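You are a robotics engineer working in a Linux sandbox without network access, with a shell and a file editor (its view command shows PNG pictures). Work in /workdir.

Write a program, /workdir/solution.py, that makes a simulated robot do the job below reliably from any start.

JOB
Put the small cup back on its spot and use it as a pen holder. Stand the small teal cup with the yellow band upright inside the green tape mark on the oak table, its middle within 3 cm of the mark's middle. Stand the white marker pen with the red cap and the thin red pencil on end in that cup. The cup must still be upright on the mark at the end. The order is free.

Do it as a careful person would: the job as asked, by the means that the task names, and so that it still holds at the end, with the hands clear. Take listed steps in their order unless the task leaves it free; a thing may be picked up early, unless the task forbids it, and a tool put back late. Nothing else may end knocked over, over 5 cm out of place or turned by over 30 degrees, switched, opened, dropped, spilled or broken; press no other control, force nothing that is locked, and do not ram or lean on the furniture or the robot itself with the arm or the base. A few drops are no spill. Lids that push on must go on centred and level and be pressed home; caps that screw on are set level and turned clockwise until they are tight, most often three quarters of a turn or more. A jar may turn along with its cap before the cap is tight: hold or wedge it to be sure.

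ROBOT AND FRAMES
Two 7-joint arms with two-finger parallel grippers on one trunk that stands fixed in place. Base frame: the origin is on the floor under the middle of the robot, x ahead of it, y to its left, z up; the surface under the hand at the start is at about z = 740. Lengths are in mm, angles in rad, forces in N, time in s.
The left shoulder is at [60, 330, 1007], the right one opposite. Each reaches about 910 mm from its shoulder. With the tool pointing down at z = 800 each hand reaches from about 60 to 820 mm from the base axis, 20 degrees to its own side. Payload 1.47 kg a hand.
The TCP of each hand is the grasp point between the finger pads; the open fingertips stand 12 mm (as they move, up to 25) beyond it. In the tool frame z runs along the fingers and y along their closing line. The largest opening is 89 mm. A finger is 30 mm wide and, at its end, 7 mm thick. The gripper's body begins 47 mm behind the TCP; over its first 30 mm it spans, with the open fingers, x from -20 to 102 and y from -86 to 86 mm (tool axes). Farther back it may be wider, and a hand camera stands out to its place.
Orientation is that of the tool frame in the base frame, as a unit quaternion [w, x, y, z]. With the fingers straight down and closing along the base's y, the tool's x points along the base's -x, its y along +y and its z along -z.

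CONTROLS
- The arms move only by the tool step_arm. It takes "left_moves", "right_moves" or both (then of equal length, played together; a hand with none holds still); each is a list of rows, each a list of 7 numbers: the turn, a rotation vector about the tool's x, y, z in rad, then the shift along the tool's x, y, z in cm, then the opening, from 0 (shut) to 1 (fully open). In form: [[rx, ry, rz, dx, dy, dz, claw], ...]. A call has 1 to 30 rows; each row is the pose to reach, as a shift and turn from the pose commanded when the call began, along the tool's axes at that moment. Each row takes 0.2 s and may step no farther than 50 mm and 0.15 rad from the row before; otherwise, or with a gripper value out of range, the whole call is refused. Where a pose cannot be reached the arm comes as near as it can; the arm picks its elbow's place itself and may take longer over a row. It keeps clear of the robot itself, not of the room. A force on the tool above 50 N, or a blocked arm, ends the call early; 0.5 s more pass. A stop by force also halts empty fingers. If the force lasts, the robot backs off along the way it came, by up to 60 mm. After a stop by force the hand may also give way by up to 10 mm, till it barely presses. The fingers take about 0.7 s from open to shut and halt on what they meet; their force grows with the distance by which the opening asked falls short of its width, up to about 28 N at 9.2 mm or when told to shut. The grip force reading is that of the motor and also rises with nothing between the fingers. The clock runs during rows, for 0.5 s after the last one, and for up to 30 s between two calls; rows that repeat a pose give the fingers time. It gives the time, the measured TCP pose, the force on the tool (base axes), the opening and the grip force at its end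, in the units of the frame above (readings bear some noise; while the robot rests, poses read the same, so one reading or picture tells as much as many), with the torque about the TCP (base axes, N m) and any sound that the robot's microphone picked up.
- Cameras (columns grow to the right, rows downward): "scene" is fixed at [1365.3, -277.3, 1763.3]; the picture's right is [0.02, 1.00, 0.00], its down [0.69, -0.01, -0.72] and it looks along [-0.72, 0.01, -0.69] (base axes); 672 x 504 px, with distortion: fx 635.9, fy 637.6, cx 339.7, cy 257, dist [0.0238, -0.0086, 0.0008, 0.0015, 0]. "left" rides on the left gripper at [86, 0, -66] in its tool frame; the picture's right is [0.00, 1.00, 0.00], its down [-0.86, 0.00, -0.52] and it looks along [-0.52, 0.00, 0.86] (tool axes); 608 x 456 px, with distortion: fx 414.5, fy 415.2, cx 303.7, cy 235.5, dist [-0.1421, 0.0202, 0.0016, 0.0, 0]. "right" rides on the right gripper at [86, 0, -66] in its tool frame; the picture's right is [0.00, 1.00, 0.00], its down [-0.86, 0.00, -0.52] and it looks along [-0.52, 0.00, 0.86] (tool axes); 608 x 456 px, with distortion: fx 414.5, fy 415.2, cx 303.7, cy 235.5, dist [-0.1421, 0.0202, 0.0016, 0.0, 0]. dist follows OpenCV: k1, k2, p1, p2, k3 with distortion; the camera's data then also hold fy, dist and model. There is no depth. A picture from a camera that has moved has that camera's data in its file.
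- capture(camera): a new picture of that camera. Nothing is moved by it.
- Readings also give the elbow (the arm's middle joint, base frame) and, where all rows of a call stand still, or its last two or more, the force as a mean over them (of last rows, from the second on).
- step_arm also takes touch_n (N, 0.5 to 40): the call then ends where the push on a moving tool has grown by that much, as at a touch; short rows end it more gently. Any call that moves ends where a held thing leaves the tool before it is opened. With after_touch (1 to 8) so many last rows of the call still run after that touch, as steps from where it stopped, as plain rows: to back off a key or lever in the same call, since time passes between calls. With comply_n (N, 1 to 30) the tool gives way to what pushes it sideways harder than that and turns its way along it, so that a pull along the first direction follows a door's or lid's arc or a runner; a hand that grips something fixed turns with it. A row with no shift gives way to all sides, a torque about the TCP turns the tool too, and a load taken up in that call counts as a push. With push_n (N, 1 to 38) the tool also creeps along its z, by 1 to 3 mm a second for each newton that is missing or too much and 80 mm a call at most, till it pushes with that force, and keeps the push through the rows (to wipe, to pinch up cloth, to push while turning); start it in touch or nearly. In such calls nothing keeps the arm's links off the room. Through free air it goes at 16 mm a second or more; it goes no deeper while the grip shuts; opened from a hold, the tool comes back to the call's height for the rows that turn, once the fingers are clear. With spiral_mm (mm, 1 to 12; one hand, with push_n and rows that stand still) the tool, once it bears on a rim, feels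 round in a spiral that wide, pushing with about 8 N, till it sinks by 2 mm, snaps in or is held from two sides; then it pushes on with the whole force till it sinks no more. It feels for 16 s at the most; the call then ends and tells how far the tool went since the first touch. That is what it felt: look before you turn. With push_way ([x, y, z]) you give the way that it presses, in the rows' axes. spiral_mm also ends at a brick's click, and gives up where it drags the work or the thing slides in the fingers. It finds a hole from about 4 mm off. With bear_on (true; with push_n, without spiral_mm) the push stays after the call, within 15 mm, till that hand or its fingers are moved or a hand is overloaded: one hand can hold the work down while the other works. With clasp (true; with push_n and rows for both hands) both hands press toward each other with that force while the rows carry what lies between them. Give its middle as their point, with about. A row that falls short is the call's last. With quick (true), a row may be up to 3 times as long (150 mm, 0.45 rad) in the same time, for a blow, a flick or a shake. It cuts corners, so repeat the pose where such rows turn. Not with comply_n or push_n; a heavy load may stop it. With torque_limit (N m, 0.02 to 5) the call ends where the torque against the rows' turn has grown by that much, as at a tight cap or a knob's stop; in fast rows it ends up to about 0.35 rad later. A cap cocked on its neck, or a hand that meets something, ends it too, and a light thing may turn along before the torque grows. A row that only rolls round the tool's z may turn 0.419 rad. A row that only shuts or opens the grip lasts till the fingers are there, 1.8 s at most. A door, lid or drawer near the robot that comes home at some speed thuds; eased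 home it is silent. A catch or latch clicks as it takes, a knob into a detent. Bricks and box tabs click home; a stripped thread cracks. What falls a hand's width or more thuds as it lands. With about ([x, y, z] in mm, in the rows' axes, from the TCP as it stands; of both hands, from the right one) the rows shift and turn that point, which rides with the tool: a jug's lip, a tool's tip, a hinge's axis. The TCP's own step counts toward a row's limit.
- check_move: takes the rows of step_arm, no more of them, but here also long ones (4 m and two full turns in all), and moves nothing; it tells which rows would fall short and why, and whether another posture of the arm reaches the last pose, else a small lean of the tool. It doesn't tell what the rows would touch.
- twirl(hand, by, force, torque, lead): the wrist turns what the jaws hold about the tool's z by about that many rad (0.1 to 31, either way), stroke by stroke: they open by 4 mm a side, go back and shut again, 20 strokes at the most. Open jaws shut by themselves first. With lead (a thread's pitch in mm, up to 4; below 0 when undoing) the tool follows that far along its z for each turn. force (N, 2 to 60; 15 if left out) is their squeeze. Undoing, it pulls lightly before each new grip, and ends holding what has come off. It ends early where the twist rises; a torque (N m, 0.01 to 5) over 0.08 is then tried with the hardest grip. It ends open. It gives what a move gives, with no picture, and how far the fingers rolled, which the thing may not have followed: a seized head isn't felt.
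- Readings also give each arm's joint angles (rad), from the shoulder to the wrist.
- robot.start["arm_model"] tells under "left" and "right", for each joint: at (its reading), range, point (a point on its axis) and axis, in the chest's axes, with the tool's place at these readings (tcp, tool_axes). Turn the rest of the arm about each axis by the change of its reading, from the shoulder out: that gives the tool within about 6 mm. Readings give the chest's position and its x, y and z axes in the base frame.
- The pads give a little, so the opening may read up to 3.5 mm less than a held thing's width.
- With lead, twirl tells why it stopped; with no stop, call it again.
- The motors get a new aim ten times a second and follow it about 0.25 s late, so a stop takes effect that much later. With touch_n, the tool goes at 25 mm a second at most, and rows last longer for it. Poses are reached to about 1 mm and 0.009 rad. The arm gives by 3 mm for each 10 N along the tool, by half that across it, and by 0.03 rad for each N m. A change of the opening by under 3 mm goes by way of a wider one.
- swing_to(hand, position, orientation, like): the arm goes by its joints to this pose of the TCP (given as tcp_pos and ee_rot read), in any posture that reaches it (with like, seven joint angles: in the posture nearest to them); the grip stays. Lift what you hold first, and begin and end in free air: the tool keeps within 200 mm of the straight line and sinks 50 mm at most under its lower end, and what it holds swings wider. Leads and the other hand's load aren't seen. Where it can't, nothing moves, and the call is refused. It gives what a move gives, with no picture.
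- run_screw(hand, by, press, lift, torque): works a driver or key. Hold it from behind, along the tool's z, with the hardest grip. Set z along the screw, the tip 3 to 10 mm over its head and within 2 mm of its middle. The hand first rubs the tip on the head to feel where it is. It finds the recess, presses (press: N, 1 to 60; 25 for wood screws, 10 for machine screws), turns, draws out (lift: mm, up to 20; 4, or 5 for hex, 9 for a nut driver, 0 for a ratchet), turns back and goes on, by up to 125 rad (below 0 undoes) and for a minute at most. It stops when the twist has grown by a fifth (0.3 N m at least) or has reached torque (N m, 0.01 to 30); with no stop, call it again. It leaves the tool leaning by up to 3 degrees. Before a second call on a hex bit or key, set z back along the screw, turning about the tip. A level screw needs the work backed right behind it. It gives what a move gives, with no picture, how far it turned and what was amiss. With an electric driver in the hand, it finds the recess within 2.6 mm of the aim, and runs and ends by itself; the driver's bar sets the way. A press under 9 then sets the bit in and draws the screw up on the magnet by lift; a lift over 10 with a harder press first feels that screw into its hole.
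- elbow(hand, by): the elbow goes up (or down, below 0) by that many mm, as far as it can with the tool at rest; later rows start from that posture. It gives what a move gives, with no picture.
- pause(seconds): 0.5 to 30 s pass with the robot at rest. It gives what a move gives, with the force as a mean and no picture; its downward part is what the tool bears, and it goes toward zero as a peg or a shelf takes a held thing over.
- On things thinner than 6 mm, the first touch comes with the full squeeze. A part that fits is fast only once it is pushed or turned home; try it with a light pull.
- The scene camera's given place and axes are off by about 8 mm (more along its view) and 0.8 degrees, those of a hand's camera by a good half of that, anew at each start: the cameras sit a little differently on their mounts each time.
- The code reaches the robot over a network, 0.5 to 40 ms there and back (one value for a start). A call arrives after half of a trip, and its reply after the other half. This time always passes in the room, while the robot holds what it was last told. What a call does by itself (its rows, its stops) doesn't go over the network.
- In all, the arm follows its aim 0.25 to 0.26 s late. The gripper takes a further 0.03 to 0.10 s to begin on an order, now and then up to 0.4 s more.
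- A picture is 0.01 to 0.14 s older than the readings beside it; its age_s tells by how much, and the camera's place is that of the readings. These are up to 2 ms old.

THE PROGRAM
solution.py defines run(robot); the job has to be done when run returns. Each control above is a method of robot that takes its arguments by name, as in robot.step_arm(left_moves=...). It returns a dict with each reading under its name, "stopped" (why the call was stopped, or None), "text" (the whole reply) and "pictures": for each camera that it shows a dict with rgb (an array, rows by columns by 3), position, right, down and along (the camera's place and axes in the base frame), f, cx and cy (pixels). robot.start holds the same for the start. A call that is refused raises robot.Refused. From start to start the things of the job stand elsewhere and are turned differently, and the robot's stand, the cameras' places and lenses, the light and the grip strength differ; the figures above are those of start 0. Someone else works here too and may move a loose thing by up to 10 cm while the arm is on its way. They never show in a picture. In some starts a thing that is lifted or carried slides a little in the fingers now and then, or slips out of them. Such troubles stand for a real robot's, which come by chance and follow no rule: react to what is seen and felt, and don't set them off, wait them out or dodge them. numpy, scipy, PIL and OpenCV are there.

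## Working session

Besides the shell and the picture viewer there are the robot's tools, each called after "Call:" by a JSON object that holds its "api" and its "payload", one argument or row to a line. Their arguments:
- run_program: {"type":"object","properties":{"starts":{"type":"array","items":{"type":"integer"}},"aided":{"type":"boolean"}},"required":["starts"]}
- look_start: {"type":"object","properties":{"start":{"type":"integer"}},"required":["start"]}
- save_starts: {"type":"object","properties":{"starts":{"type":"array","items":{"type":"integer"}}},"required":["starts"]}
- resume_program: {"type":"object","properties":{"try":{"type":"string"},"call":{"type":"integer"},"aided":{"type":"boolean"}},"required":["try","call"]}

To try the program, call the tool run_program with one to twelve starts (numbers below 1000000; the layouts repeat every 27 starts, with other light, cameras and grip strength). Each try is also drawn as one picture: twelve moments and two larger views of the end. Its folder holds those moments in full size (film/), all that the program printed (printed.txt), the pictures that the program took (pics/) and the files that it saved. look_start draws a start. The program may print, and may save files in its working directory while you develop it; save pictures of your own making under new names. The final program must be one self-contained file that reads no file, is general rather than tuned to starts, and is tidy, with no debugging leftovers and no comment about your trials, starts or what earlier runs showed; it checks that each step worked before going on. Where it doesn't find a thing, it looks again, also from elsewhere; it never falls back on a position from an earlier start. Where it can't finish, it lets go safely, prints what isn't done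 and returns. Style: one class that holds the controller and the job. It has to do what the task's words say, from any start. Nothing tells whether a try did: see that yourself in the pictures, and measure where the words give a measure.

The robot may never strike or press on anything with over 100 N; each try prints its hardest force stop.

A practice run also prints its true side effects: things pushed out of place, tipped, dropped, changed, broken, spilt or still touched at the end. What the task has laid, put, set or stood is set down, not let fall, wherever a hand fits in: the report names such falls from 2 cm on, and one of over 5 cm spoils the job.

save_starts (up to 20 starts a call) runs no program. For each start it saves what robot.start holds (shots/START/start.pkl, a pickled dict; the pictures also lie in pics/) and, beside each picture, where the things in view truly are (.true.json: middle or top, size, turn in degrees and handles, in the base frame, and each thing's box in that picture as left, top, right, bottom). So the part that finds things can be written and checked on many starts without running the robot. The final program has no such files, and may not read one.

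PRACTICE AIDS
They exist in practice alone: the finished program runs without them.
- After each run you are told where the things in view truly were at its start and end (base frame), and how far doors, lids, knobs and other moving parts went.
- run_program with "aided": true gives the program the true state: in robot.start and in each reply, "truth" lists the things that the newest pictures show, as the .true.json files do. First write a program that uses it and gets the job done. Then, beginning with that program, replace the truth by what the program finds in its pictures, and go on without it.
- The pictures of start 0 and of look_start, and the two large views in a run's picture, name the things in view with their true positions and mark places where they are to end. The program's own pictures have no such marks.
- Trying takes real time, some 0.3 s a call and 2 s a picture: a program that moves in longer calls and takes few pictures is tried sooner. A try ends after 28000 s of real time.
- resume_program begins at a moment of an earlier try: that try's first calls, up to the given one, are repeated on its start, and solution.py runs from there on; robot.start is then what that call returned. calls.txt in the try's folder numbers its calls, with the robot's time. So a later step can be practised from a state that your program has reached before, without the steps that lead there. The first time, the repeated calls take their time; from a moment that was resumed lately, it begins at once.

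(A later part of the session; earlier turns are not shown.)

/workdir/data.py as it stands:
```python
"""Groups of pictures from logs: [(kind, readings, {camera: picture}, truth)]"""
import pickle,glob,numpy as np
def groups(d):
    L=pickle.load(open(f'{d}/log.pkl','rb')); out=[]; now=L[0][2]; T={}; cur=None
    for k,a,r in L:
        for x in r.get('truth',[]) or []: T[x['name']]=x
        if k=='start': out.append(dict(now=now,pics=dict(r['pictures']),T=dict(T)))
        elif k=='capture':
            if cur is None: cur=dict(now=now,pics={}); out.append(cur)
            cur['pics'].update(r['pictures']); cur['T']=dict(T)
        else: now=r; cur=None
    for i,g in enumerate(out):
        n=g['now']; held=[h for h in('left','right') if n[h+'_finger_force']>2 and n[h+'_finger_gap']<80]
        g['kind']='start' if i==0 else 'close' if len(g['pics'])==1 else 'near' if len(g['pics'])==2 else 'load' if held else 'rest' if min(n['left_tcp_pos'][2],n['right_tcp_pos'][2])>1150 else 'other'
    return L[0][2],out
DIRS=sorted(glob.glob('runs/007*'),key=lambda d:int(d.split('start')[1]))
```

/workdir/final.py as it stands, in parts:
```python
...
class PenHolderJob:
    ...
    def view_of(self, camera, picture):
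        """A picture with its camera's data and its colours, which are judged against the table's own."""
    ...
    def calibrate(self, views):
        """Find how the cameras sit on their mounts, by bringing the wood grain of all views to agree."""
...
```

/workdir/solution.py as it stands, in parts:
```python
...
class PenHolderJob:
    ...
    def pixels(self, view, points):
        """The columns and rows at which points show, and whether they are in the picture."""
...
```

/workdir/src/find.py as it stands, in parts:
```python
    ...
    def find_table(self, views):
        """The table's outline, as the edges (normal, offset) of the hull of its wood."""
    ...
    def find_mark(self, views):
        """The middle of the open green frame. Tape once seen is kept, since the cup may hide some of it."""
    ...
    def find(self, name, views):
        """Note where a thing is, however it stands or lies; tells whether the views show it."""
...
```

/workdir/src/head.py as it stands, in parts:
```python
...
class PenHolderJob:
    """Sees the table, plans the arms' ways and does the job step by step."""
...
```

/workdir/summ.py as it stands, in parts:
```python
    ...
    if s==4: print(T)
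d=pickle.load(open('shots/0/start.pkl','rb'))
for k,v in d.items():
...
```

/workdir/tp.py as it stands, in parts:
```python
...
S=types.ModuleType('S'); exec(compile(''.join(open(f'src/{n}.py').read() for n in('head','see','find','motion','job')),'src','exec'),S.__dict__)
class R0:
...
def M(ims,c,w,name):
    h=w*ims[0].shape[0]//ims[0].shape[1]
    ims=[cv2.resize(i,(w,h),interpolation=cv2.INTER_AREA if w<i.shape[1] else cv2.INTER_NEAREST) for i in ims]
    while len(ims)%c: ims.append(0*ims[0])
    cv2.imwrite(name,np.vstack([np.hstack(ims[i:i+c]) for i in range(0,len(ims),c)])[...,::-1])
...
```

Call:
{"api": "run_program", "payload": {
  "starts": [135,136,137,138,140,145,147,152,154,155,156,157]
}}

```text
start 135: the program ran to its end; ended at 139 s after 102 calls; force stops 0; side effects: none; picture: runs/013_start135/film.png
truly, at the start (base frame, mm): small cup middle [259.0, -185.0, 780.0], turned -165.0 degrees; green tape mark top [533.0, -444.0, 740.0], turned -90.0 degrees; marker pen middle [488.0, -162.0, 749.0], turned 168.0 degrees; pencil middle [719.0, -267.0, 744.0], turned 12.0 degrees; foam windscreen middle [720.0, -117.0, 777.0], turned -26.0 degrees
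truly, at the end (base frame, mm): small cup middle [532.0, -441.0, 780.0], turned -145.0 degrees; green tape mark top [533.0, -444.0, 740.0], turned -90.0 degrees; marker pen middle [541.0, -456.0, 811.0], turned 110.0 degrees; pencil middle [531.0, -465.0, 818.0], turned 112.0 degrees
truly, parts that move: microphone mute button slides from 0 (shut) to 2 (open) mm: -0 at the start, -0 to -0 on the way, -0 at the end; speaker play button slides from 0 (shut) to 2 (open) mm: -0 at the start, -0 to -0 on the way, -0 at the end; speaker volume down button slides from 0 (shut) to 2 (open) mm: -0 at the start, -0 to -0 on the way, -0 at the end; speaker volume up button slides from 0 (shut) to 2 (open) mm: -0 at the start, -0 to -0 on the way, -0 at the end; speaker power button slides from 0 (shut) to 2 (open) mm: -0 at the start, -0 to -0 on the way, -0 at the end
Done: the cup stands on its mark with the marker and the pencil in it.

start 136: the program ran to its end; ended at 165 s after 122 calls; force stops 0; side effects: none; picture: runs/013_start136/film.png
truly, at the start (base frame, mm): small cup middle [375.0, -177.0, 780.0], turned -15.0 degrees; green tape mark top [583.0, -394.0, 740.0], turned -90.0 degrees; marker pen middle [329.0, 16.0, 749.0], turned -122.0 degrees; pencil middle [523.0, -133.0, 744.0], turned -44.0 degrees
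truly, at the end (base frame, mm): small cup middle [582.0, -393.0, 780.0], turned -15.0 degrees; green tape mark top [583.0, -394.0, 740.0], turned -90.0 degrees; marker pen middle [589.0, -408.0, 811.0], turned -56.0 degrees; pencil middle [603.0, -402.0, 817.0], turned 137.0 degrees
truly, parts that move: microphone mute button slides from 0 (shut) to 2 (open) mm: -0 at the start, -0 to -0 on the way, -0 at the end
Setback at 102 s: the pencil is no longer where it was
Done: the cup stands on its mark with the marker and the pencil in it.

start 137: the program ran to its end; ended at 186 s after 137 calls; force stops 0; side effects: none; picture: runs/013_start137/film.png
truly, at the start (base frame, mm): small cup middle [607.0, 5.0, 780.0], turned -12.0 degrees; green tape mark top [667.0, 244.0, 740.0], turned 90.0 degrees; marker pen middle [803.0, -120.0, 749.0], turned 28.0 degrees; pencil middle [543.0, 287.0, 744.0], turned -69.0 degrees; speaker volume up button middle [289.0, 187.0, 838.0], slid to -0.0 (shut 0.0, open 2.0); speaker play button middle [289.0, 187.0, 816.0], slid to -0.0 (shut 0.0, open 2.0); black speaker middle [314.0, 219.0, 802.0], turned -38.0 degrees; speaker volume down button middle [289.0, 187.0, 794.0], slid to -0.0 (shut 0.0, open 2.0); microphone mute button middle [394.0, -40.0, 783.0], slid to -0.0 (shut 0.0, open 2.0); speaker power button middle [289.0, 187.0, 772.0], slid to -0.0 (shut 0.0, open 2.0); microphone middle [425.0, -56.0, 768.0], turned 154.0 degrees; foam windscreen middle [480.0, -83.0, 777.0], turned 154.0 degrees
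truly, at the end (base frame, mm): small cup middle [665.0, 243.0, 780.0], turned 8.0 degrees; green tape mark top [667.0, 244.0, 740.0], turned 90.0 degrees; marker pen middle [672.0, 257.0, 809.0], turned -131.0 degrees; pencil middle [687.0, 253.0, 817.0], turned -128.0 degrees
truly, parts that move: speaker volume up button slides from 0 (shut) to 2 (open) mm: -0 at the start, -0 to -0 on the way, -0 at the end; speaker play button slides from 0 (shut) to 2 (open) mm: -0 at the start, -0 to -0 on the way, -0 at the end; speaker volume down button slides from 0 (shut) to 2 (open) mm: -0 at the start, -0 to -0 on the way, -0 at the end; microphone mute button slides from 0 (shut) to 2 (open) mm: -0 at the start, -0 to -0 on the way, -0 at the end; speaker power button slides from 0 (shut) to 2 (open) mm: -0 at the start, -0 to -0 on the way, -0 at the end; yellow pole clamp slides from -547 (shut) to 514 (open) mm: -0 at the start, -0 to -0 on the way, -0 at the end
Done: the cup stands on its mark with the marker and the pencil in it.

start 138: the program ran to its end; ended at 139 s after 102 calls; force stops 0; side effects: none; picture: runs/013_start138/film.png
truly, at the start (base frame, mm): small cup middle [379.0, -257.0, 780.0], turned 39.0 degrees; green tape mark top [633.0, -444.0, 740.0], turned -90.0 degrees; marker pen middle [372.0, -6.0, 749.0], turned 101.0 degrees; pencil middle [641.0, -182.0, 744.0], turned 127.0 degrees
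truly, at the end (base frame, mm): small cup middle [634.0, -444.0, 780.0], turned 39.0 degrees; green tape mark top [633.0, -444.0, 740.0], turned -90.0 degrees; marker pen middle [633.0, -461.0, 811.0], turned 89.0 degrees; pencil middle [648.0, -462.0, 818.0], turned -72.0 degrees
truly, parts that move: yellow pole clamp slides from -547 (shut) to 514 (open) mm: -0 at the start, -0 to -0 on the way, -0 at the end; clamp thumb screw turns from 0 (shut) to 180 (open) degrees: 0 at the start, 0 to 0 on the way, 0 at the end; microphone mute button slides from 0 (shut) to 2 (open) mm: -0 at the start, -0 to -0 on the way, -0 at the end
Done: the cup stands on its mark with the marker and the pencil in it.

start 140: the program ran to its end; ended at 142 s after 105 calls; force stops 0; side effects: none; picture: runs/013_start140/film.png
truly, at the start (base frame, mm): small cup middle [550.0, 114.0, 780.0], turned 48.0 degrees; green tape mark top [617.0, 195.0, 740.0], turned 90.0 degrees; marker pen middle [774.0, -269.0, 749.0], turned -121.0 degrees; pencil middle [603.0, -87.0, 744.0], turned -52.0 degrees; foam windscreen middle [430.0, -133.0, 777.0], turned 154.0 degrees; microphone middle [376.0, -105.0, 768.0], turned 154.0 degrees; microphone mute button middle [344.0, -90.0, 783.0], slid to -0.0 (shut 0.0, open 2.0); black speaker middle [264.0, 169.0, 802.0], turned -38.0 degrees
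truly, at the end (base frame, mm): small cup middle [616.0, 192.0, 780.0], turned 47.0 degrees; marker pen middle [624.0, 208.0, 811.0], turned 74.0 degrees; pencil middle [611.0, 214.0, 817.0], turned -97.0 degrees
truly, parts that move: microphone mute button slides from 0 (shut) to 2 (open) mm: -0 at the start, -0 to -0 on the way, -0 at the end; speaker volume up button slides from 0 (shut) to 2 (open) mm: -0 at the start, -0 to -0 on the way, -0 at the end; yellow pole clamp slides from -547 (shut) to 514 (open) mm: -0 at the start, -0 to -0 on the way, -0 at the end
Done: the cup stands on its mark with the marker and the pencil in it.

start 145: the program ran to its end; ended at 182 s after 132 calls; force stops 0; side effects: none; picture: runs/013_start145/film.png
truly, at the start (base frame, mm): small cup middle [787.0, 85.0, 780.0], turned 33.0 degrees; green tape mark top [617.0, 244.0, 740.0], turned 90.0 degrees; marker pen middle [670.0, -138.0, 749.0], turned 72.0 degrees; pencil middle [583.0, 341.0, 744.0], turned 13.0 degrees; black speaker middle [264.0, 219.0, 802.0], turned -38.0 degrees; microphone mute button middle [344.0, -40.0, 783.0], slid to -0.0 (shut 0.0, open 2.0); foam windscreen middle [430.0, -83.0, 777.0], turned 154.0 degrees; microphone middle [375.0, -56.0, 768.0], turned 154.0 degrees
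truly, at the end (base frame, mm): small cup middle [617.0, 240.0, 780.0], turned 73.0 degrees; green tape mark top [617.0, 244.0, 740.0], turned 90.0 degrees; marker pen middle [624.0, 254.0, 811.0], turned 78.0 degrees; pencil middle [634.0, 228.0, 816.0], turned 155.0 degrees
truly, parts that move: microphone mute button slides from 0 (shut) to 2 (open) mm: -0 at the start, -0 to -0 on the way, -0 at the end; speaker volume up button slides from 0 (shut) to 2 (open) mm: -0 at the start, -0 to -0 on the way, -0 at the end
Setback at 74 s: the marker has left the fingers
Done: the cup stands on its mark with the marker and the pencil in it.

start 147: the program ran to its end; ended at 140 s after 103 calls; force stops 0; side effects: none; picture: runs/013_start147/film.png
truly, at the start (base frame, mm): small cup middle [772.0, 149.0, 780.0], turned -95.0 degrees; green tape mark top [617.0, 194.0, 740.0], turned 90.0 degrees; marker pen middle [711.0, 12.0, 749.0], turned -160.0 degrees; pencil middle [437.0, 237.0, 744.0], turned -109.0 degrees; black speaker middle [264.0, 169.0, 802.0], turned -38.0 degrees; microphone mute button middle [344.0, -90.0, 783.0], slid to -0.0 (shut 0.0, open 2.0); foam windscreen middle [430.0, -133.0, 777.0], turned 154.0 degrees; microphone middle [375.0, -106.0, 768.0], turned 154.0 degrees
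truly, at the end (base frame, mm): small cup middle [617.0, 193.0, 780.0], turned -75.0 degrees; marker pen middle [625.0, 207.0, 811.0], turned 58.0 degrees; pencil middle [640.0, 194.0, 818.0], turned 20.0 degrees
truly, parts that move: microphone mute button slides from 0 (shut) to 2 (open) mm: -0 at the start, -0 to -0 on the way, -0 at the end; speaker volume up button slides from 0 (shut) to 2 (open) mm: -0 at the start, -0 to -0 on the way, -0 at the end
Done: the cup stands on its mark with the marker and the pencil in it.

start 152: the program ran to its end; ended at 156 s after 120 calls; force stops 0; side effects: none; picture: runs/013_start152/film.png
truly, at the start (base frame, mm): small cup middle [799.0, 176.0, 780.0], turned -116.0 degrees; green tape mark top [617.0, 194.0, 740.0], turned 90.0 degrees; marker pen middle [526.0, 66.0, 749.0], turned 54.0 degrees; pencil middle [476.0, 219.0, 744.0], turned 60.0 degrees; foam windscreen middle [430.0, -133.0, 777.0], turned 154.0 degrees; microphone mute button middle [344.0, -90.0, 783.0], slid to -0.0 (shut 0.0, open 2.0); microphone middle [375.0, -106.0, 768.0], turned 154.0 degrees; black speaker middle [264.0, 169.0, 802.0], turned -38.0 degrees
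truly, at the end (base frame, mm): small cup middle [617.0, 194.0, 780.0], turned -96.0 degrees; green tape mark top [617.0, 194.0, 740.0], turned 90.0 degrees; marker pen middle [633.0, 193.0, 811.0], turned 179.0 degrees; pencil middle [636.0, 208.0, 818.0], turned -172.0 degrees
truly, parts that move: microphone mute button slides from 0 (shut) to 2 (open) mm: -0 at the start, -0 to -0 on the way, -0 at the end; speaker volume up button slides from 0 (shut) to 2 (open) mm: -0 at the start, -0 to -0 on the way, -0 at the end
Setback at 54 s: the marker is no longer where it was
Done: the cup stands on its mark with the marker and the pencil in it.

start 154: the program ran to its end; ended at 216 s after 157 calls; force stops 0; side effects: none; picture: runs/013_start154/film.png
truly, at the start (base frame, mm): small cup middle [779.0, 84.0, 780.0], turned 88.0 degrees; green tape mark top [617.0, 195.0, 740.0], turned 90.0 degrees; marker pen middle [755.0, -242.0, 749.0], turned 10.0 degrees; pencil middle [550.0, 60.0, 744.0], turned -115.0 degrees; foam windscreen middle [430.0, -133.0, 777.0], turned 154.0 degrees; microphone mute button middle [344.0, -90.0, 783.0], slid to -0.0 (shut 0.0, open 2.0); microphone middle [376.0, -105.0, 768.0], turned 154.0 degrees; black speaker middle [264.0, 169.0, 802.0], turned -38.0 degrees
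truly, at the end (base frame, mm): small cup middle [616.0, 190.0, 780.0], turned 104.0 degrees; green tape mark top [617.0, 195.0, 740.0], turned 90.0 degrees; marker pen middle [630.0, 180.0, 811.0], turned -33.0 degrees; pencil middle [635.0, 204.0, 817.0], turned 24.0 degrees
truly, parts that move: microphone mute button slides from 0 (shut) to 2 (open) mm: -0 at the start, -0 to -0 on the way, -0 at the end; speaker volume up button slides from 0 (shut) to 2 (open) mm: -0 at the start, -0 to -0 on the way, -0 at the end
Setback at 72 s: the marker has left the fingers
Setback at 157 s: the pencil has left the fingers
Done: the cup stands on its mark with the marker and the pencil in it.

start 155: the program ran to its end; ended at 201 s after 152 calls; force stops 0; side effects: none; picture: runs/013_start155/film.png
truly, at the start (base frame, mm): small cup middle [574.0, 191.0, 780.0], turned 8.0 degrees; green tape mark top [617.0, 195.0, 740.0], turned 90.0 degrees; marker pen middle [683.0, -209.0, 749.0], turned 90.0 degrees; pencil middle [699.0, 33.0, 744.0], turned -148.0 degrees; microphone mute button middle [344.0, -90.0, 783.0], slid to -0.0 (shut 0.0, open 2.0); foam windscreen middle [430.0, -133.0, 777.0], turned 154.0 degrees; microphone middle [376.0, -105.0, 768.0], turned 154.0 degrees; black speaker middle [264.0, 169.0, 802.0], turned -38.0 degrees
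truly, at the end (base frame, mm): small cup middle [620.0, 192.0, 780.0], turned 28.0 degrees; marker pen middle [624.0, 207.0, 810.0], turned 84.0 degrees; pencil middle [612.0, 215.0, 819.0], turned 84.0 degrees
truly, parts that move: microphone mute button slides from 0 (shut) to 2 (open) mm: -0 at the start, -0 to -0 on the way, -0 at the end; speaker volume up button slides from 0 (shut) to 2 (open) mm: -0 at the start, -0 to -0 on the way, -0 at the end
Setback at 60 s: the marker is no longer where it was
Setback at 140 s: the pencil has left the fingers
Done: the cup stands on its mark with the marker and the pencil in it.

start 156: the program ran to its end; ended at 267 s after 203 calls; force stops 0; side effects: none; picture: runs/013_start156/film.png
truly, at the start (base frame, mm): small cup middle [597.0, 44.0, 780.0], turned 35.0 degrees; green tape mark top [617.0, 195.0, 740.0], turned 90.0 degrees; marker pen middle [852.0, -247.0, 749.0], turned 8.0 degrees; pencil middle [663.0, -40.0, 744.0], turned 170.0 degrees; black speaker middle [264.0, 169.0, 802.0], turned -38.0 degrees; microphone mute button middle [344.0, -90.0, 783.0], slid to -0.0 (shut 0.0, open 2.0); foam windscreen middle [430.0, -133.0, 777.0], turned 154.0 degrees; microphone middle [376.0, -105.0, 768.0], turned 154.0 degrees
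truly, at the end (base frame, mm): small cup middle [630.0, 192.0, 780.0], turned 56.0 degrees; green tape mark top [617.0, 195.0, 740.0], turned 90.0 degrees; marker pen middle [645.0, 197.0, 810.0], turned -171.0 degrees; pencil middle [652.0, 183.0, 819.0], turned 3.0 degrees
truly, parts that move: microphone mute button slides from 0 (shut) to 2 (open) mm: -0 at the start, -0 to -0 on the way, -0 at the end; speaker volume up button slides from 0 (shut) to 2 (open) mm: -0 at the start, -0 to -0 on the way, -0 at the end; yellow pole clamp slides from -547 (shut) to 514 (open) mm: -0 at the start, -0 to -0 on the way, -0 at the end
Setback at 23 s: the cup is no longer where it was
Setback at 80 s: the marker has left the fingers
Setback at 114 s: the marker has left the fingers
Done: the cup stands on its mark with the marker and the pencil in it.

start 157: the program ran to its end; ended at 142 s after 102 calls; force stops 0; side effects: none; picture: runs/013_start157/film.png
truly, at the start (base frame, mm): small cup middle [639.0, 240.0, 780.0], turned 128.0 degrees; green tape mark top [617.0, 194.0, 740.0], turned 90.0 degrees; marker pen middle [643.0, -238.0, 749.0], turned -43.0 degrees; pencil middle [478.0, 231.0, 744.0], turned 32.0 degrees; foam windscreen middle [430.0, -133.0, 777.0], turned 154.0 degrees; microphone middle [375.0, -106.0, 768.0], turned 154.0 degrees; black speaker middle [264.0, 169.0, 802.0], turned -38.0 degrees
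truly, at the end (base frame, mm): small cup middle [615.0, 191.0, 780.0], turned 168.0 degrees; marker pen middle [624.0, 206.0, 811.0], turned -121.0 degrees; pencil middle [636.0, 186.0, 816.0], turned -179.0 degrees
truly, parts that move: microphone mute button slides from 0 (shut) to 2 (open) mm: -0 at the start, -0 to -0 on the way, -0 at the end; yellow pole clamp slides from -547 (shut) to 514 (open) mm: -0 at the start, -0 to -0 on the way, -0 at the end; speaker volume up button slides from 0 (shut) to 2 (open) mm: -0 at the start, -0 to -0 on the way, -0 at the end
Done: the cup stands on its mark with the marker and the pencil in it.
```

View /workdir/runs/013_start156/film.png

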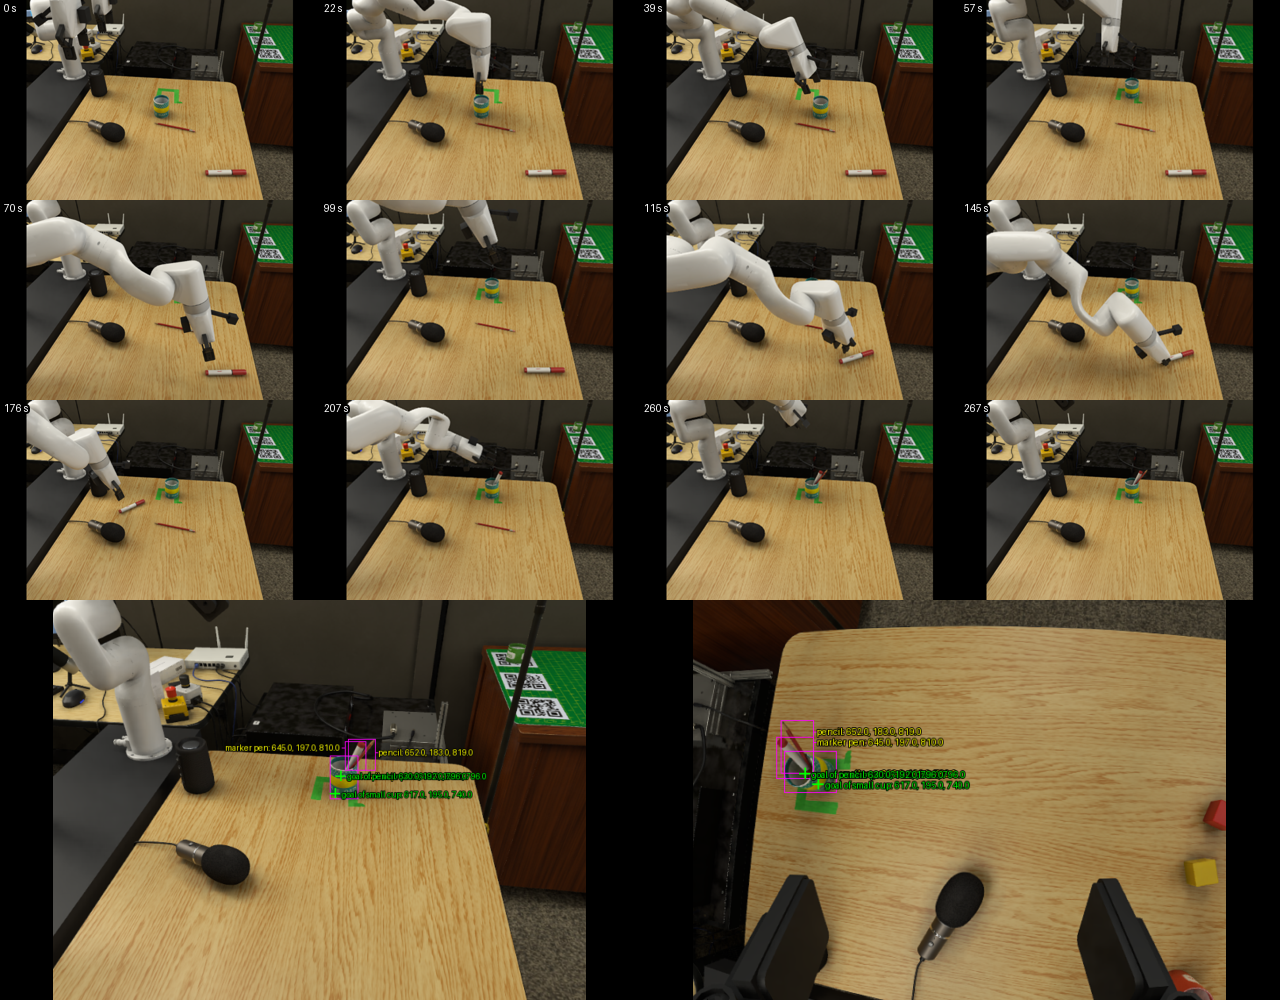

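```bash
cd /workdir && ls runs/013_start156/pics | grep scene | grep png | tr '\n' ' '; echo; grep -c capture runs/013_start156/calls.txt; cat crop.py
```

```text
000_scene.png 013_scene.png 017_scene.png 020_scene.png 031_scene.png 035_scene.png 038_scene.png 061_scene.png 066_scene.png 069_scene.png 092_scene.png 097_scene.png 100_scene.png 123_scene.png 128_scene.png 131_scene.png 157_scene.png 160_scene.png 163_scene.png 175_scene.png 192_scene.png 196_scene.png 199_scene.png 211_scene.png 228_scene.png 
74
from tp import *
ims=[]
for d in sys.argv[2:]:
    j,G=setup(f'runs/{d}'); V=G[0]['views']+G[1]['views']+G[2]['views']; j.calibrate(V)
    print(G[-1]['T']['pencil'],G[-1]['T']['marker pen'])
    for g in G[-int(sys.argv[1]):]:
      for v in g['views']:
        c,r,_=j.pixels(v,np.array([g['T']['small cup']['centre']])+[0,0,60]); c,r=int(c[0]),int(r[0]); w=int(250*v['lens'][0,0]/np.linalg.norm(v['position']-g['T']['small cup']['centre']))
        for im in (g['pics'][v['camera']]['rgb'],np.uint8(255*np.dstack([v['colours']['red'],.4*v['colours']['table'],v['colours']['white']]))):
            ims.append(cv2.getRectSubPix(np.ascontiguousarray(im),(w,w),(c,r)))
M(ims,8,190,'v/a.png')
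```

```bash
cd /workdir && export OMP_NUM_THREADS=1 && ls runs/013_start156/pics | head -40 | tr '\n' ' '; echo; cat runs/013_start156/pics/013_scene.json | head -c 900; echo; cat tp.py | head -40
```

```text
000_left.json 000_left.png 000_right.json 000_right.png 000_scene.json 000_scene.png 006_left.json 006_left.png 007_right.json 007_right.png 011_left.json 011_left.png 012_right.json 012_right.png 013_scene.json 013_scene.png 016_left.json 016_left.png 017_scene.json 017_scene.png 019_left.json 019_left.png 020_scene.json 020_scene.png 025_left.json 025_left.png 026_right.json 026_right.png 029_left.json 029_left.png 030_right.json 030_right.png 031_scene.json 031_scene.png 034_left.json 034_left.png 035_scene.json 035_scene.png 037_left.json 037_left.png 
{"position": [698.7, -743.6, 1404.5], "right": [0.9929, 0.1186, 0.0], "down": [0.0705, -0.5904, -0.804], "along": [-0.0953, 0.7983, -0.5946], "f": 583.9, "cx": 339.7, "cy": 257.0, "fy": 585.5, "dist": [0.0238, -0.0086, 0.0008, 0.0015, 0], "model": "radial", "age_s": 0.118}
from data import *; import cv2,time,sys,types
np.set_printoptions(precision=1,suppress=True,linewidth=220)
S=types.ModuleType('S'); exec(compile(''.join(open(f'src/{n}.py').read() for n in('head','see','find','motion','job')),'src','exec'),S.__dict__)
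class R0:
    class Refused(Exception): pass
def setup(d):
    s,G=groups(d); r=R0(); r.start=s; j=S.PenHolderJob(r)
    for g in G: g['views']=[j.view_of(c,p) for c,p in g['pics'].items()]
    return j,G
def M(ims,c,w,name):
    h=w*ims[0].shape[0]//ims[0].shape[1]
    ims=[cv2.resize(i,(w,h),interpolation=cv2.INTER_AREA if w<i.shape[1] else cv2.INTER_NEAREST) for i in ims]
    while len(ims)%c: ims.append(0*ims[0])
    cv2.imwrite(name,np.vstack([np.hstack(ims[i:i+c]) for i in range(0,len(ims),c)])[...,::-1])
N={'cup':'small cup','marker':'marker pen','pencil':'pencil'}
def err(n,pose,T):
    if pose is None: return None
    x=T[N[n]]; c=pose[:3,3]+pose[:3,2]*S.LENGTH[n]/2; d=c-x['centre']
    if n=='cup': return d[:2]
    a=np.radians(x['yaw']); h=np.degrees(np.arctan2(pose[1,2],pose[0,2]))
    e=[d[:2]@[np.cos(a),np.sin(a)],d[:2]@[-np.sin(a),np.cos(a)],(h-x['yaw']+90)%180-90]
    if x['centre'][2]>770: e+=[d[2],S.LENGTH[n]*abs(pose[2,2])+2*S.RADIUS[n]*np.hypot(*pose[:2,2])-np.diff(x['foot_top_z'])[0]]
    return np.array(e)
```

```bash
cd /workdir && export OMP_NUM_THREADS=1 && cat > t16.py <<'E'
from tp import *
import json,glob,pickle,os
def load(run):
    P=[]
    for f in sorted(glob.glob(f'runs/{run}/pics/*.png')):
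        n,c=os.path.basename(f)[:-4].split('_'); p=json.load(open(f[:-3]+'json')); p['rgb']=cv2.imread(f)[...,::-1]; P.append((int(n),c,p))
    return P
s=pickle.load(open('shots/0/start.pkl','rb'))
for run in sys.argv[1:]:
    r=R0(); r.start=s; j=S.PenHolderJob(r); P=load(run)
    cams=[c for _,c,_ in P]
    first=[j.view_of(c,p) for _,c,p in P[:3]]
    print(run)
    for i in range(3,len(P)-4):
        if cams[i:i+5]==['left','right','left','right','scene']:
            V=[j.view_of(c,p) for _,c,p in P[i:i+5]]
            if j.mark is None: j.calibrate(first+V); j.find_table(first+V)
            j.where={}; j.find_mark(V); j.find('cup',V)
            print(P[i][0],'mark',j.mark,'cup',j.where['cup'][:2], np.hypot(*(j.mark-j.where['cup'][:2])).round(1))
E
python t16.py 013_start156 012_start122 012_start123
```

```text
013_start156
6 mark [616.1 192. ] cup [596.1  44.8] 148.5
25 mark [616.1 192.7] cup [679.3  49.3] 156.7
54 mark [616.1 192.7] cup [628.3 191.8] 12.2
86 mark [616.1 192.7] cup [628.5 191.2] 12.5
117 mark [616.  192.7] cup [628.3 191. ] 12.4
151 mark [616.  192.7] cup [628.  193.5] 12.0
186 mark [616.  192.7] cup [628.8 191.6] 12.8
222 mark [616.  192.7] cup [628.9 192.4] 12.9
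012_start122
5 mark [669.  193.3] cup [ 680.9 -140.2] 333.7
23 mark [669.  193.3] cup [ 725.  -171.2] 368.7
54 mark [668.2 193.4] cup [677.5 191.9] 9.5
85 mark [668.2 193.3] cup [677.3 191.7] 9.3
122 mark [669. 193.] cup [677.6 192. ] 8.7
148 mark [669. 193.] cup [677.3 192.4] 8.4
182 mark [668.7 193.6] cup [677.3 192.6] 8.6
012_start123
5 mark [608.9 195.9] cup [672.9 171.3] 68.6
35 mark [615.7 192.7] cup [608.6 197.1] 8.4
57 mark [615.7 192.9] cup [608.7 196.6] 7.9
88 mark [615.7 193. ] cup [608.2 197.1] 8.6
118 mark [615.7 193. ] cup [608.6 197.3] 8.4
154 mark [615.9 192.8] cup [608.6 197.3] 8.6
181 mark [616.9 192.7] cup [609.3 197.4] 9.0
207 mark [616.9 192.7] cup [607.6 196.4] 10.1
243 mark [616.9 192.8] cup [608.6 197.3] 9.5
```

Call:
{"api": "run_program", "payload": {
  "starts": [158,159,160,48213,77002,130577,291444,365018,502931,618260,744109,903866]
}}

```text
start 158: the program ran to its end; ended at 118 s after 88 calls; force stops 0; side effects: none; picture: runs/014_start158/film.png
truly, at the start (base frame, mm): small cup middle [597.0, 200.0, 780.0], turned 7.0 degrees; green tape mark top [617.0, 244.0, 740.0], turned 90.0 degrees; marker pen middle [611.0, 82.0, 749.0], turned 148.0 degrees; pencil middle [443.0, 291.0, 744.0], turned 157.0 degrees; black speaker middle [264.0, 219.0, 802.0], turned -38.0 degrees; microphone mute button middle [344.0, -40.0, 783.0], slid to -0.0 (shut 0.0, open 2.0); foam windscreen middle [430.0, -83.0, 777.0], turned 154.0 degrees; microphone middle [375.0, -56.0, 768.0], turned 154.0 degrees
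truly, at the end (base frame, mm): small cup middle [615.0, 252.0, 780.0], turned 9.0 degrees; green tape mark top [617.0, 244.0, 740.0], turned 90.0 degrees; marker pen middle [620.0, 268.0, 811.0], turned 85.0 degrees; pencil middle [637.0, 255.0, 817.0], turned 21.0 degrees
truly, parts that move: microphone mute button slides from 0 (shut) to 2 (open) mm: -0 at the start, -0 to -0 on the way, -0 at the end; speaker volume up button slides from 0 (shut) to 2 (open) mm: -0 at the start, -0 to -0 on the way, -0 at the end
Setback at 20 s: the cup is no longer where it was
Done: the cup stands on its mark with the marker and the pencil in it.

start 159: the program ran to its end; ended at 156 s after 119 calls; force stops 0; side effects: none; picture: runs/014_start159/film.png
truly, at the start (base frame, mm): small cup middle [645.0, 67.0, 780.0], turned 104.0 degrees; green tape mark top [617.0, 195.0, 740.0], turned 90.0 degrees; marker pen middle [699.0, -47.0, 749.0], turned -24.0 degrees; pencil middle [462.0, 133.0, 744.0], turned 136.0 degrees; foam windscreen middle [430.0, -133.0, 777.0], turned 154.0 degrees; microphone middle [376.0, -105.0, 768.0], turned 154.0 degrees; microphone mute button middle [344.0, -90.0, 783.0], slid to -0.0 (shut 0.0, open 2.0); black speaker middle [264.0, 169.0, 802.0], turned -38.0 degrees
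truly, at the end (base frame, mm): small cup middle [617.0, 193.0, 780.0], turned 144.0 degrees; green tape mark top [617.0, 195.0, 740.0], turned 90.0 degrees; marker pen middle [629.0, 205.0, 811.0], turned -128.0 degrees; pencil middle [622.0, 217.0, 819.0], turned 55.0 degrees
truly, parts that move: microphone mute button slides from 0 (shut) to 2 (open) mm: -0 at the start, -0 to -0 on the way, -0 at the end; speaker volume up button slides from 0 (shut) to 2 (open) mm: -0 at the start, -0 to -0 on the way, -0 at the end; yellow pole clamp slides from -547 (shut) to 514 (open) mm: -0 at the start, -0 to -0 on the way, -0 at the end; clamp thumb screw turns from 0 (shut) to 180 (open) degrees: 0 at the start, 0 to 0 on the way, 0 at the end
Setback at 60 s: the marker is no longer where it was
Done: the cup stands on its mark with the marker and the pencil in it.

start 160: the program ran to its end; ended at 156 s after 115 calls; force stops 0; side effects: none; picture: runs/014_start160/film.png
truly, at the start (base frame, mm): small cup middle [687.0, -101.0, 780.0], turned 95.0 degrees; green tape mark top [617.0, 195.0, 740.0], turned 90.0 degrees; marker pen middle [791.0, -236.0, 749.0], turned 40.0 degrees; pencil middle [428.0, 127.0, 744.0], turned -175.0 degrees; microphone mute button middle [344.0, -90.0, 783.0], slid to -0.0 (shut 0.0, open 2.0); foam windscreen middle [430.0, -133.0, 777.0], turned 154.0 degrees; black speaker middle [264.0, 169.0, 802.0], turned -38.0 degrees; microphone middle [376.0, -105.0, 768.0], turned 154.0 degrees
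truly, at the end (base frame, mm): small cup middle [618.0, 190.0, 780.0], turned 98.0 degrees; green tape mark top [617.0, 195.0, 740.0], turned 90.0 degrees; marker pen middle [627.0, 203.0, 810.0], turned -123.0 degrees; pencil middle [620.0, 213.0, 819.0], turned -127.0 degrees
truly, parts that move: microphone mute button slides from 0 (shut) to 2 (open) mm: -0 at the start, -0 to -0 on the way, -0 at the end; speaker volume up button slides from 0 (shut) to 2 (open) mm: -0 at the start, -0 to -0 on the way, -0 at the end
Setback at 20 s: the cup is no longer where it was
Done: the cup stands on its mark with the marker and the pencil in it.

start 48213: the program ran to its end; ended at 138 s after 100 calls; force stops 0; side effects: none; picture: runs/014_start48213/film.png
truly, at the start (base frame, mm): small cup middle [629.0, -89.0, 780.0], turned -136.0 degrees; green tape mark top [617.0, 194.0, 740.0], turned 90.0 degrees; marker pen middle [714.0, -88.0, 749.0], turned -97.0 degrees; pencil middle [476.0, 53.0, 744.0], turned -18.0 degrees; black speaker middle [264.0, 169.0, 802.0], turned -38.0 degrees; microphone mute button middle [344.0, -90.0, 783.0], slid to -0.0 (shut 0.0, open 2.0); foam windscreen middle [430.0, -133.0, 777.0], turned 154.0 degrees; microphone middle [375.0, -106.0, 768.0], turned 154.0 degrees
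truly, at the end (base frame, mm): small cup middle [617.0, 192.0, 780.0], turned -136.0 degrees; green tape mark top [617.0, 194.0, 740.0], turned 90.0 degrees; marker pen middle [631.0, 200.0, 811.0], turned -156.0 degrees; pencil middle [636.0, 189.0, 827.0], turned -135.0 degrees
truly, parts that move: microphone mute button slides from 0 (shut) to 2 (open) mm: -0 at the start, -0 to -0 on the way, -0 at the end; speaker volume up button slides from 0 (shut) to 2 (open) mm: -0 at the start, -0 to -0 on the way, -0 at the end; yellow pole clamp slides from -547 (shut) to 514 (open) mm: -0 at the start, -0 to -0 on the way, -0 at the end; speaker power button slides from 0 (shut) to 2 (open) mm: -0 at the start, -0 to -0 on the way, -0 at the end
Done: the cup stands on its mark with the marker and the pencil in it.

start 77002: the program ran to its end; ended at 140 s after 102 calls; force stops 0; side effects: none; picture: runs/014_start77002/film.png
truly, at the start (base frame, mm): small cup middle [687.0, -101.0, 780.0], turned 95.0 degrees; green tape mark top [617.0, 195.0, 740.0], turned 90.0 degrees; marker pen middle [791.0, -236.0, 749.0], turned 40.0 degrees; pencil middle [428.0, 127.0, 744.0], turned -175.0 degrees; black speaker middle [264.0, 169.0, 802.0], turned -38.0 degrees; foam windscreen middle [430.0, -133.0, 777.0], turned 154.0 degrees; microphone mute button middle [344.0, -90.0, 783.0], slid to -0.0 (shut 0.0, open 2.0); microphone middle [376.0, -105.0, 768.0], turned 154.0 degrees; red tomato tub middle [310.0, -530.0, 780.0], turned 120.0 degrees
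truly, at the end (base frame, mm): small cup middle [616.0, 190.0, 780.0], turned 155.0 degrees; green tape mark top [617.0, 195.0, 740.0], turned 90.0 degrees; marker pen middle [626.0, 203.0, 811.0], turned -118.0 degrees; pencil middle [619.0, 213.0, 817.0], turned -120.0 degrees
truly, parts that move: microphone mute button slides from 0 (shut) to 2 (open) mm: -0 at the start, -0 to -0 on the way, -0 at the end; speaker volume up button slides from 0 (shut) to 2 (open) mm: -0 at the start, -0 to -0 on the way, -0 at the end; yellow pole clamp slides from -547 (shut) to 514 (open) mm: -0 at the start, -0 to -0 on the way, -0 at the end; clamp thumb screw turns from 0 (shut) to 180 (open) degrees: 0 at the start, 0 to 0 on the way, 0 at the end
Done: the cup stands on its mark with the marker and the pencil in it.

start 130577: the program ran to its end; ended at 137 s after 102 calls; force stops 0; side effects: none; picture: runs/014_start130577/film.png
truly, at the start (base frame, mm): small cup middle [550.0, 114.0, 780.0], turned 48.0 degrees; green tape mark top [617.0, 194.0, 740.0], turned 90.0 degrees; marker pen middle [774.0, -269.0, 749.0], turned -121.0 degrees; pencil middle [603.0, -87.0, 744.0], turned -52.0 degrees; microphone mute button middle [344.0, -90.0, 783.0], slid to -0.0 (shut 0.0, open 2.0); black speaker middle [264.0, 169.0, 802.0], turned -38.0 degrees; foam windscreen middle [430.0, -133.0, 777.0], turned 154.0 degrees; microphone middle [375.0, -106.0, 768.0], turned 154.0 degrees
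truly, at the end (base frame, mm): small cup middle [617.0, 193.0, 780.0], turned 47.0 degrees; marker pen middle [619.0, 204.0, 808.0], turned 89.0 degrees; pencil middle [606.0, 214.0, 818.0], turned -92.0 degrees
truly, parts that move: microphone mute button slides from 0 (shut) to 2 (open) mm: -0 at the start, -0 to -0 on the way, -0 at the end; yellow pole clamp slides from -547 (shut) to 514 (open) mm: -0 at the start, -0 to -0 on the way, -0 at the end; clamp thumb screw turns from 0 (shut) to 180 (open) degrees: 0 at the start, 0 to 0 on the way, 0 at the end; speaker volume up button slides from 0 (shut) to 2 (open) mm: -0 at the start, -0 to -0 on the way, -0 at the end
Done: the cup stands on its mark with the marker and the pencil in it.

start 291444: the program ran to its end; ended at 199 s after 150 calls; force stops 0; side effects: none; picture: runs/014_start291444/film.png
truly, at the start (base frame, mm): small cup middle [647.0, -115.0, 780.0], turned -26.0 degrees; green tape mark top [617.0, 245.0, 740.0], turned 90.0 degrees; marker pen middle [783.0, -84.0, 749.0], turned 82.0 degrees; pencil middle [430.0, 271.0, 744.0], turned 66.0 degrees; black speaker middle [264.0, 219.0, 802.0], turned -38.0 degrees; cereal bowl middle [330.0, -670.0, 774.0], turned 90.0 degrees; blue wooden block middle [570.0, -600.0, 760.0], turned 87.0 degrees; green wooden block middle [630.0, -700.0, 760.0], turned 121.0 degrees; yellow wooden block middle [520.0, -490.0, 760.0], turned 104.0 degrees; red wooden block middle [620.0, -520.0, 760.0], turned 70.0 degrees; red tomato tub middle [310.0, -480.0, 780.0], turned 120.0 degrees; yellow corn tub middle [620.0, -820.0, 768.0], turned 120.0 degrees; microphone mute button middle [344.0, -40.0, 783.0], slid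 to -0.0 (shut 0.0, open 2.0); microphone middle [375.0, -55.0, 768.0], turned 154.0 degrees; grey tray middle [380.0, -930.0, 757.0], turned -180.0 degrees; foam windscreen middle [430.0, -83.0, 777.0], turned 154.0 degrees
truly, at the end (base frame, mm): small cup middle [616.0, 242.0, 780.0], turned 74.0 degrees; green tape mark top [617.0, 245.0, 740.0], turned 90.0 degrees; marker pen middle [622.0, 259.0, 810.0], turned 79.0 degrees; pencil middle [638.0, 244.0, 816.0], turned -159.0 degrees
truly, parts that move: microphone mute button slides from 0 (shut) to 2 (open) mm: -0 at the start, -0 to -0 on the way, -0 at the end; speaker volume up button slides from 0 (shut) to 2 (open) mm: -0 at the start, -0 to -0 on the way, -0 at the end; yellow pole clamp slides from -547 (shut) to 514 (open) mm: -0 at the start, -0 to -0 on the way, -0 at the end; clamp thumb screw turns from 0 (shut) to 180 (open) degrees: 0 at the start, 0 to 0 on the way, 0 at the end
Setback at 101 s: the marker is no longer where it was
Done: the cup stands on its mark with the marker and the pencil in it.

start 365018: the program ran to its end; ended at 191 s after 147 calls; force stops 0; side effects: none; picture: runs/014_start365018/film.png
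truly, at the start (base frame, mm): small cup middle [550.0, 114.0, 780.0], turned 48.0 degrees; green tape mark top [617.0, 195.0, 740.0], turned 90.0 degrees; marker pen middle [774.0, -269.0, 749.0], turned -121.0 degrees; pencil middle [603.0, -87.0, 744.0], turned -52.0 degrees; foam windscreen middle [430.0, -133.0, 777.0], turned 154.0 degrees; microphone mute button middle [344.0, -90.0, 783.0], slid to -0.0 (shut 0.0, open 2.0); microphone middle [376.0, -105.0, 768.0], turned 154.0 degrees; black speaker middle [264.0, 169.0, 802.0], turned -38.0 degrees
truly, at the end (base frame, mm): small cup middle [620.0, 190.0, 780.0], turned 47.0 degrees; green tape mark top [617.0, 195.0, 740.0], turned 90.0 degrees; marker pen middle [629.0, 200.0, 807.0], turned 61.0 degrees; pencil middle [643.0, 200.0, 820.0], turned -120.0 degrees
truly, parts that move: microphone mute button slides from 0 (shut) to 2 (open) mm: -0 at the start, -0 to -0 on the way, -0 at the end; yellow pole clamp slides from -547 (shut) to 514 (open) mm: -0 at the start, -0 to -0 on the way, -0 at the end; speaker volume up button slides from 0 (shut) to 2 (open) mm: -0 at the start, -0 to -0 on the way, -0 at the end
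Setback at 69 s: the marker has left the fingers
Setback at 138 s: the pencil is no longer where it was
Done: the cup stands on its mark with the marker and the pencil in it.

start 502931: the program ran to its end; ended at 182 s after 134 calls; force stops 0; side effects: none; picture: runs/014_start502931/film.png
truly, at the start (base frame, mm): small cup middle [607.0, 5.0, 780.0], turned -12.0 degrees; green tape mark top [667.0, 245.0, 740.0], turned 90.0 degrees; marker pen middle [803.0, -120.0, 749.0], turned 28.0 degrees; pencil middle [543.0, 287.0, 744.0], turned -69.0 degrees; speaker volume up button middle [289.0, 187.0, 838.0], slid to -0.0 (shut 0.0, open 2.0); speaker play button middle [289.0, 187.0, 816.0], slid to -0.0 (shut 0.0, open 2.0); black speaker middle [314.0, 219.0, 802.0], turned -38.0 degrees; speaker volume down button middle [289.0, 187.0, 794.0], slid to -0.0 (shut 0.0, open 2.0); microphone mute button middle [394.0, -40.0, 783.0], slid to -0.0 (shut 0.0, open 2.0); speaker power button middle [289.0, 187.0, 772.0], slid to -0.0 (shut 0.0, open 2.0); microphone middle [425.0, -55.0, 768.0], turned 154.0 degrees; foam windscreen middle [480.0, -83.0, 777.0], turned 154.0 degrees
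truly, at the end (base frame, mm): small cup middle [666.0, 241.0, 780.0], turned 8.0 degrees; marker pen middle [670.0, 257.0, 811.0], turned -101.0 degrees; pencil middle [660.0, 263.0, 817.0], turned -99.0 degrees
truly, parts that move: speaker volume up button slides from 0 (shut) to 2 (open) mm: -0 at the start, -0 to -0 on the way, -0 at the end; speaker play button slides from 0 (shut) to 2 (open) mm: -0 at the start, -0 to -0 on the way, -0 at the end; speaker volume down button slides from 0 (shut) to 2 (open) mm: -0 at the start, -0 to -0 on the way, -0 at the end; microphone mute button slides from 0 (shut) to 2 (open) mm: -0 at the start, -0 to -0 on the way, -0 at the end; speaker power button slides from 0 (shut) to 2 (open) mm: -0 at the start, -0 to -0 on the way, -0 at the end
Done: the cup stands on its mark with the marker and the pencil in it.

start 618260: the program ran to its end; ended at 169 s after 127 calls; force stops 0; side effects: none; picture: runs/014_start618260/film.png
truly, at the start (base frame, mm): small cup middle [679.0, -141.0, 780.0], turned 122.0 degrees; green tape mark top [667.0, 195.0, 740.0], turned 90.0 degrees; marker pen middle [786.0, -137.0, 749.0], turned 80.0 degrees; pencil middle [491.0, 54.0, 744.0], turned 118.0 degrees; speaker volume up button middle [289.0, 137.0, 838.0], slid to -0.0 (shut 0.0, open 2.0); foam windscreen middle [480.0, -133.0, 777.0], turned 154.0 degrees; microphone middle [426.0, -105.0, 768.0], turned 154.0 degrees; microphone mute button middle [394.0, -90.0, 783.0], slid to -0.0 (shut 0.0, open 2.0); black speaker middle [314.0, 169.0, 802.0], turned -38.0 degrees; red tomato tub middle [360.0, -530.0, 780.0], turned 120.0 degrees; yellow wooden block middle [570.0, -540.0,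 760.0], turned 104.0 degrees
truly, at the end (base frame, mm): small cup middle [671.0, 195.0, 780.0], turned -174.0 degrees; green tape mark top [667.0, 195.0, 740.0], turned 90.0 degrees; marker pen middle [683.0, 206.0, 811.0], turned 54.0 degrees; pencil middle [675.0, 219.0, 819.0], turned 56.0 degrees
truly, parts that move: speaker volume up button slides from 0 (shut) to 2 (open) mm: -0 at the start, -0 to -0 on the way, -0 at the end; microphone mute button slides from 0 (shut) to 2 (open) mm: -0 at the start, -0 to -0 on the way, -0 at the end; speaker play button slides from 0 (shut) to 2 (open) mm: -0 at the start, -0 to -0 on the way, -0 at the end; yellow pole clamp slides from -547 (shut) to 514 (open) mm: -0 at the start, -0 to -0 on the way, -0 at the end; clamp thumb screw turns from 0 (shut) to 180 (open) degrees: 0 at the start, 0 to 0 on the way, 0 at the end; speaker volume down button slides from 0 (shut) to 2 (open) mm: -0 at the start, -0 to -0 on the way, -0 at the end; speaker power button slides from 0 (shut) to 2 (open) mm: -0 at the start, -0 to -0 on the way, -0 at the end
Setback at 68 s: the marker has left the fingers
Done: the cup stands on its mark with the marker and the pencil in it.

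start 744109: the program ran to its end; ended at 158 s after 117 calls; force stops 0; side effects: none; picture: runs/014_start744109/film.png
truly, at the start (base frame, mm): small cup middle [595.0, 286.0, 780.0], turned 97.0 degrees; green tape mark top [617.0, 195.0, 740.0], turned 90.0 degrees; marker pen middle [635.0, -238.0, 749.0], turned -110.0 degrees; pencil middle [430.0, 197.0, 744.0], turned 115.0 degrees; microphone mute button middle [344.0, -90.0, 783.0], slid to -0.0 (shut 0.0, open 2.0); microphone middle [376.0, -105.0, 768.0], turned 154.0 degrees; foam windscreen middle [430.0, -133.0, 777.0], turned 154.0 degrees; black speaker middle [264.0, 169.0, 802.0], turned -38.0 degrees
truly, at the end (base frame, mm): small cup middle [617.0, 191.0, 780.0], turned 141.0 degrees; marker pen middle [617.0, 207.0, 811.0], turned -93.0 degrees; pencil middle [639.0, 186.0, 817.0], turned -172.0 degrees
truly, parts that move: microphone mute button slides from 0 (shut) to 2 (open) mm: -0 at the start, -0 to -0 on the way, -0 at the end; speaker volume up button slides from 0 (shut) to 2 (open) mm: -0 at the start, -0 to -0 on the way, -0 at the end; yellow pole clamp slides from -547 (shut) to 514 (open) mm: -0 at the start, -0 to -0 on the way, -0 at the end
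Setback at 22 s: the cup is no longer where it was
Done: the cup stands on its mark with the marker and the pencil in it.

start 903866: the program ran to its end; ended at 181 s after 133 calls; force stops 0; side effects: none; picture: runs/014_start903866/film.png
truly, at the start (base frame, mm): small cup middle [679.0, -141.0, 780.0], turned 122.0 degrees; green tape mark top [667.0, 195.0, 740.0], turned 90.0 degrees; marker pen middle [786.0, -137.0, 749.0], turned 80.0 degrees; pencil middle [491.0, 54.0, 744.0], turned 118.0 degrees; black speaker middle [314.0, 169.0, 802.0], turned -38.0 degrees; foam windscreen middle [480.0, -133.0, 777.0], turned 154.0 degrees; microphone mute button middle [394.0, -90.0, 783.0], slid to -0.0 (shut 0.0, open 2.0); microphone middle [426.0, -105.0, 768.0], turned 154.0 degrees; red tomato tub middle [360.0, -530.0, 780.0], turned 120.0 degrees
truly, at the end (base frame, mm): small cup middle [668.0, 193.0, 780.0], turned -178.0 degrees; marker pen middle [680.0, 206.0, 811.0], turned 57.0 degrees; pencil middle [671.0, 216.0, 818.0], turned -122.0 degrees
truly, parts that move: microphone mute button slides from 0 (shut) to 2 (open) mm: -0 at the start, -0 to -0 on the way, -0 at the end; speaker volume up button slides from 0 (shut) to 2 (open) mm: -0 at the start, -0 to -0 on the way, -0 at the end; speaker play button slides from 0 (shut) to 2 (open) mm: -0 at the start, -0 to -0 on the way, -0 at the end; yellow pole clamp slides from -547 (shut) to 514 (open) mm: -0 at the start, -0 to -0 on the way, -0 at the end
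Done: the cup stands on its mark with the marker and the pencil in it.
```

```bash
cd /workdir && export OMP_NUM_THREADS=1 && cat > t17.py <<'E'
from tp import *
import json,glob,pickle,os
s=pickle.load(open('shots/0/start.pkl','rb'))
ims=[]
for run in sorted(glob.glob('runs/01[234]_*')):
    r=R0(); r.start=s; j=S.PenHolderJob(r)
    f=sorted(glob.glob(run+'/pics/*_scene.png'))[-1]; p=json.load(open(f[:-3]+'json')); p['rgb']=np.ascontiguousarray(cv2.imread(f)[...,::-1])
    n=int(run.split('start')[1]); L=n%27
    mark={0:(533,-444),1:(583,-394),7:(583,-394),3:(633,-444),2:(667,244),14:(667,194),6:(617,245),11:(617,245),10:(617,245),23:(617,245)}.get(L,(617,195))
    v=j.view_of('scene',p); P=np.array([[*mark,820.]])
    c,r_,_=j.pixels(v,P); w=int(270*v['lens'][0,0]/np.linalg.norm(v['position']-P[0]))
    im=cv2.resize(cv2.getRectSubPix(p['rgb'],(w,w),(float(c[0]),float(r_[0]))),(170,170),interpolation=cv2.INTER_CUBIC)
    cv2.putText(im,str(n),(3,14),0,0.45,(255,255,255),1); ims.append(im)
M(ims,9,170,'v/ends.png')
E
python t17.py; cat runs/01[234]_*/printed.txt | sed 's/at [0-9]* s//' | sort | uniq -c; grep -l "left the fingers" runs/01[234]_*/printed.txt | wc -l; grep -l "no longer where" runs/01[234]_*/printed.txt | wc -l; for d in runs/01[234]_*; do cmp $d/solution.py solution.py; done; grep -n -i -E "open\(|pickle|truth|debug|start [0-9]" solution.py
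```

```text
     36 Done: the cup stands on its mark with the marker and the pencil in it.
      6 Setback : the cup is no longer where it was
     13 Setback : the marker has left the fingers
      8 Setback : the marker is no longer where it was
      5 Setback : the pencil has left the fingers
      3 Setback : the pencil is no longer where it was
11
17
```

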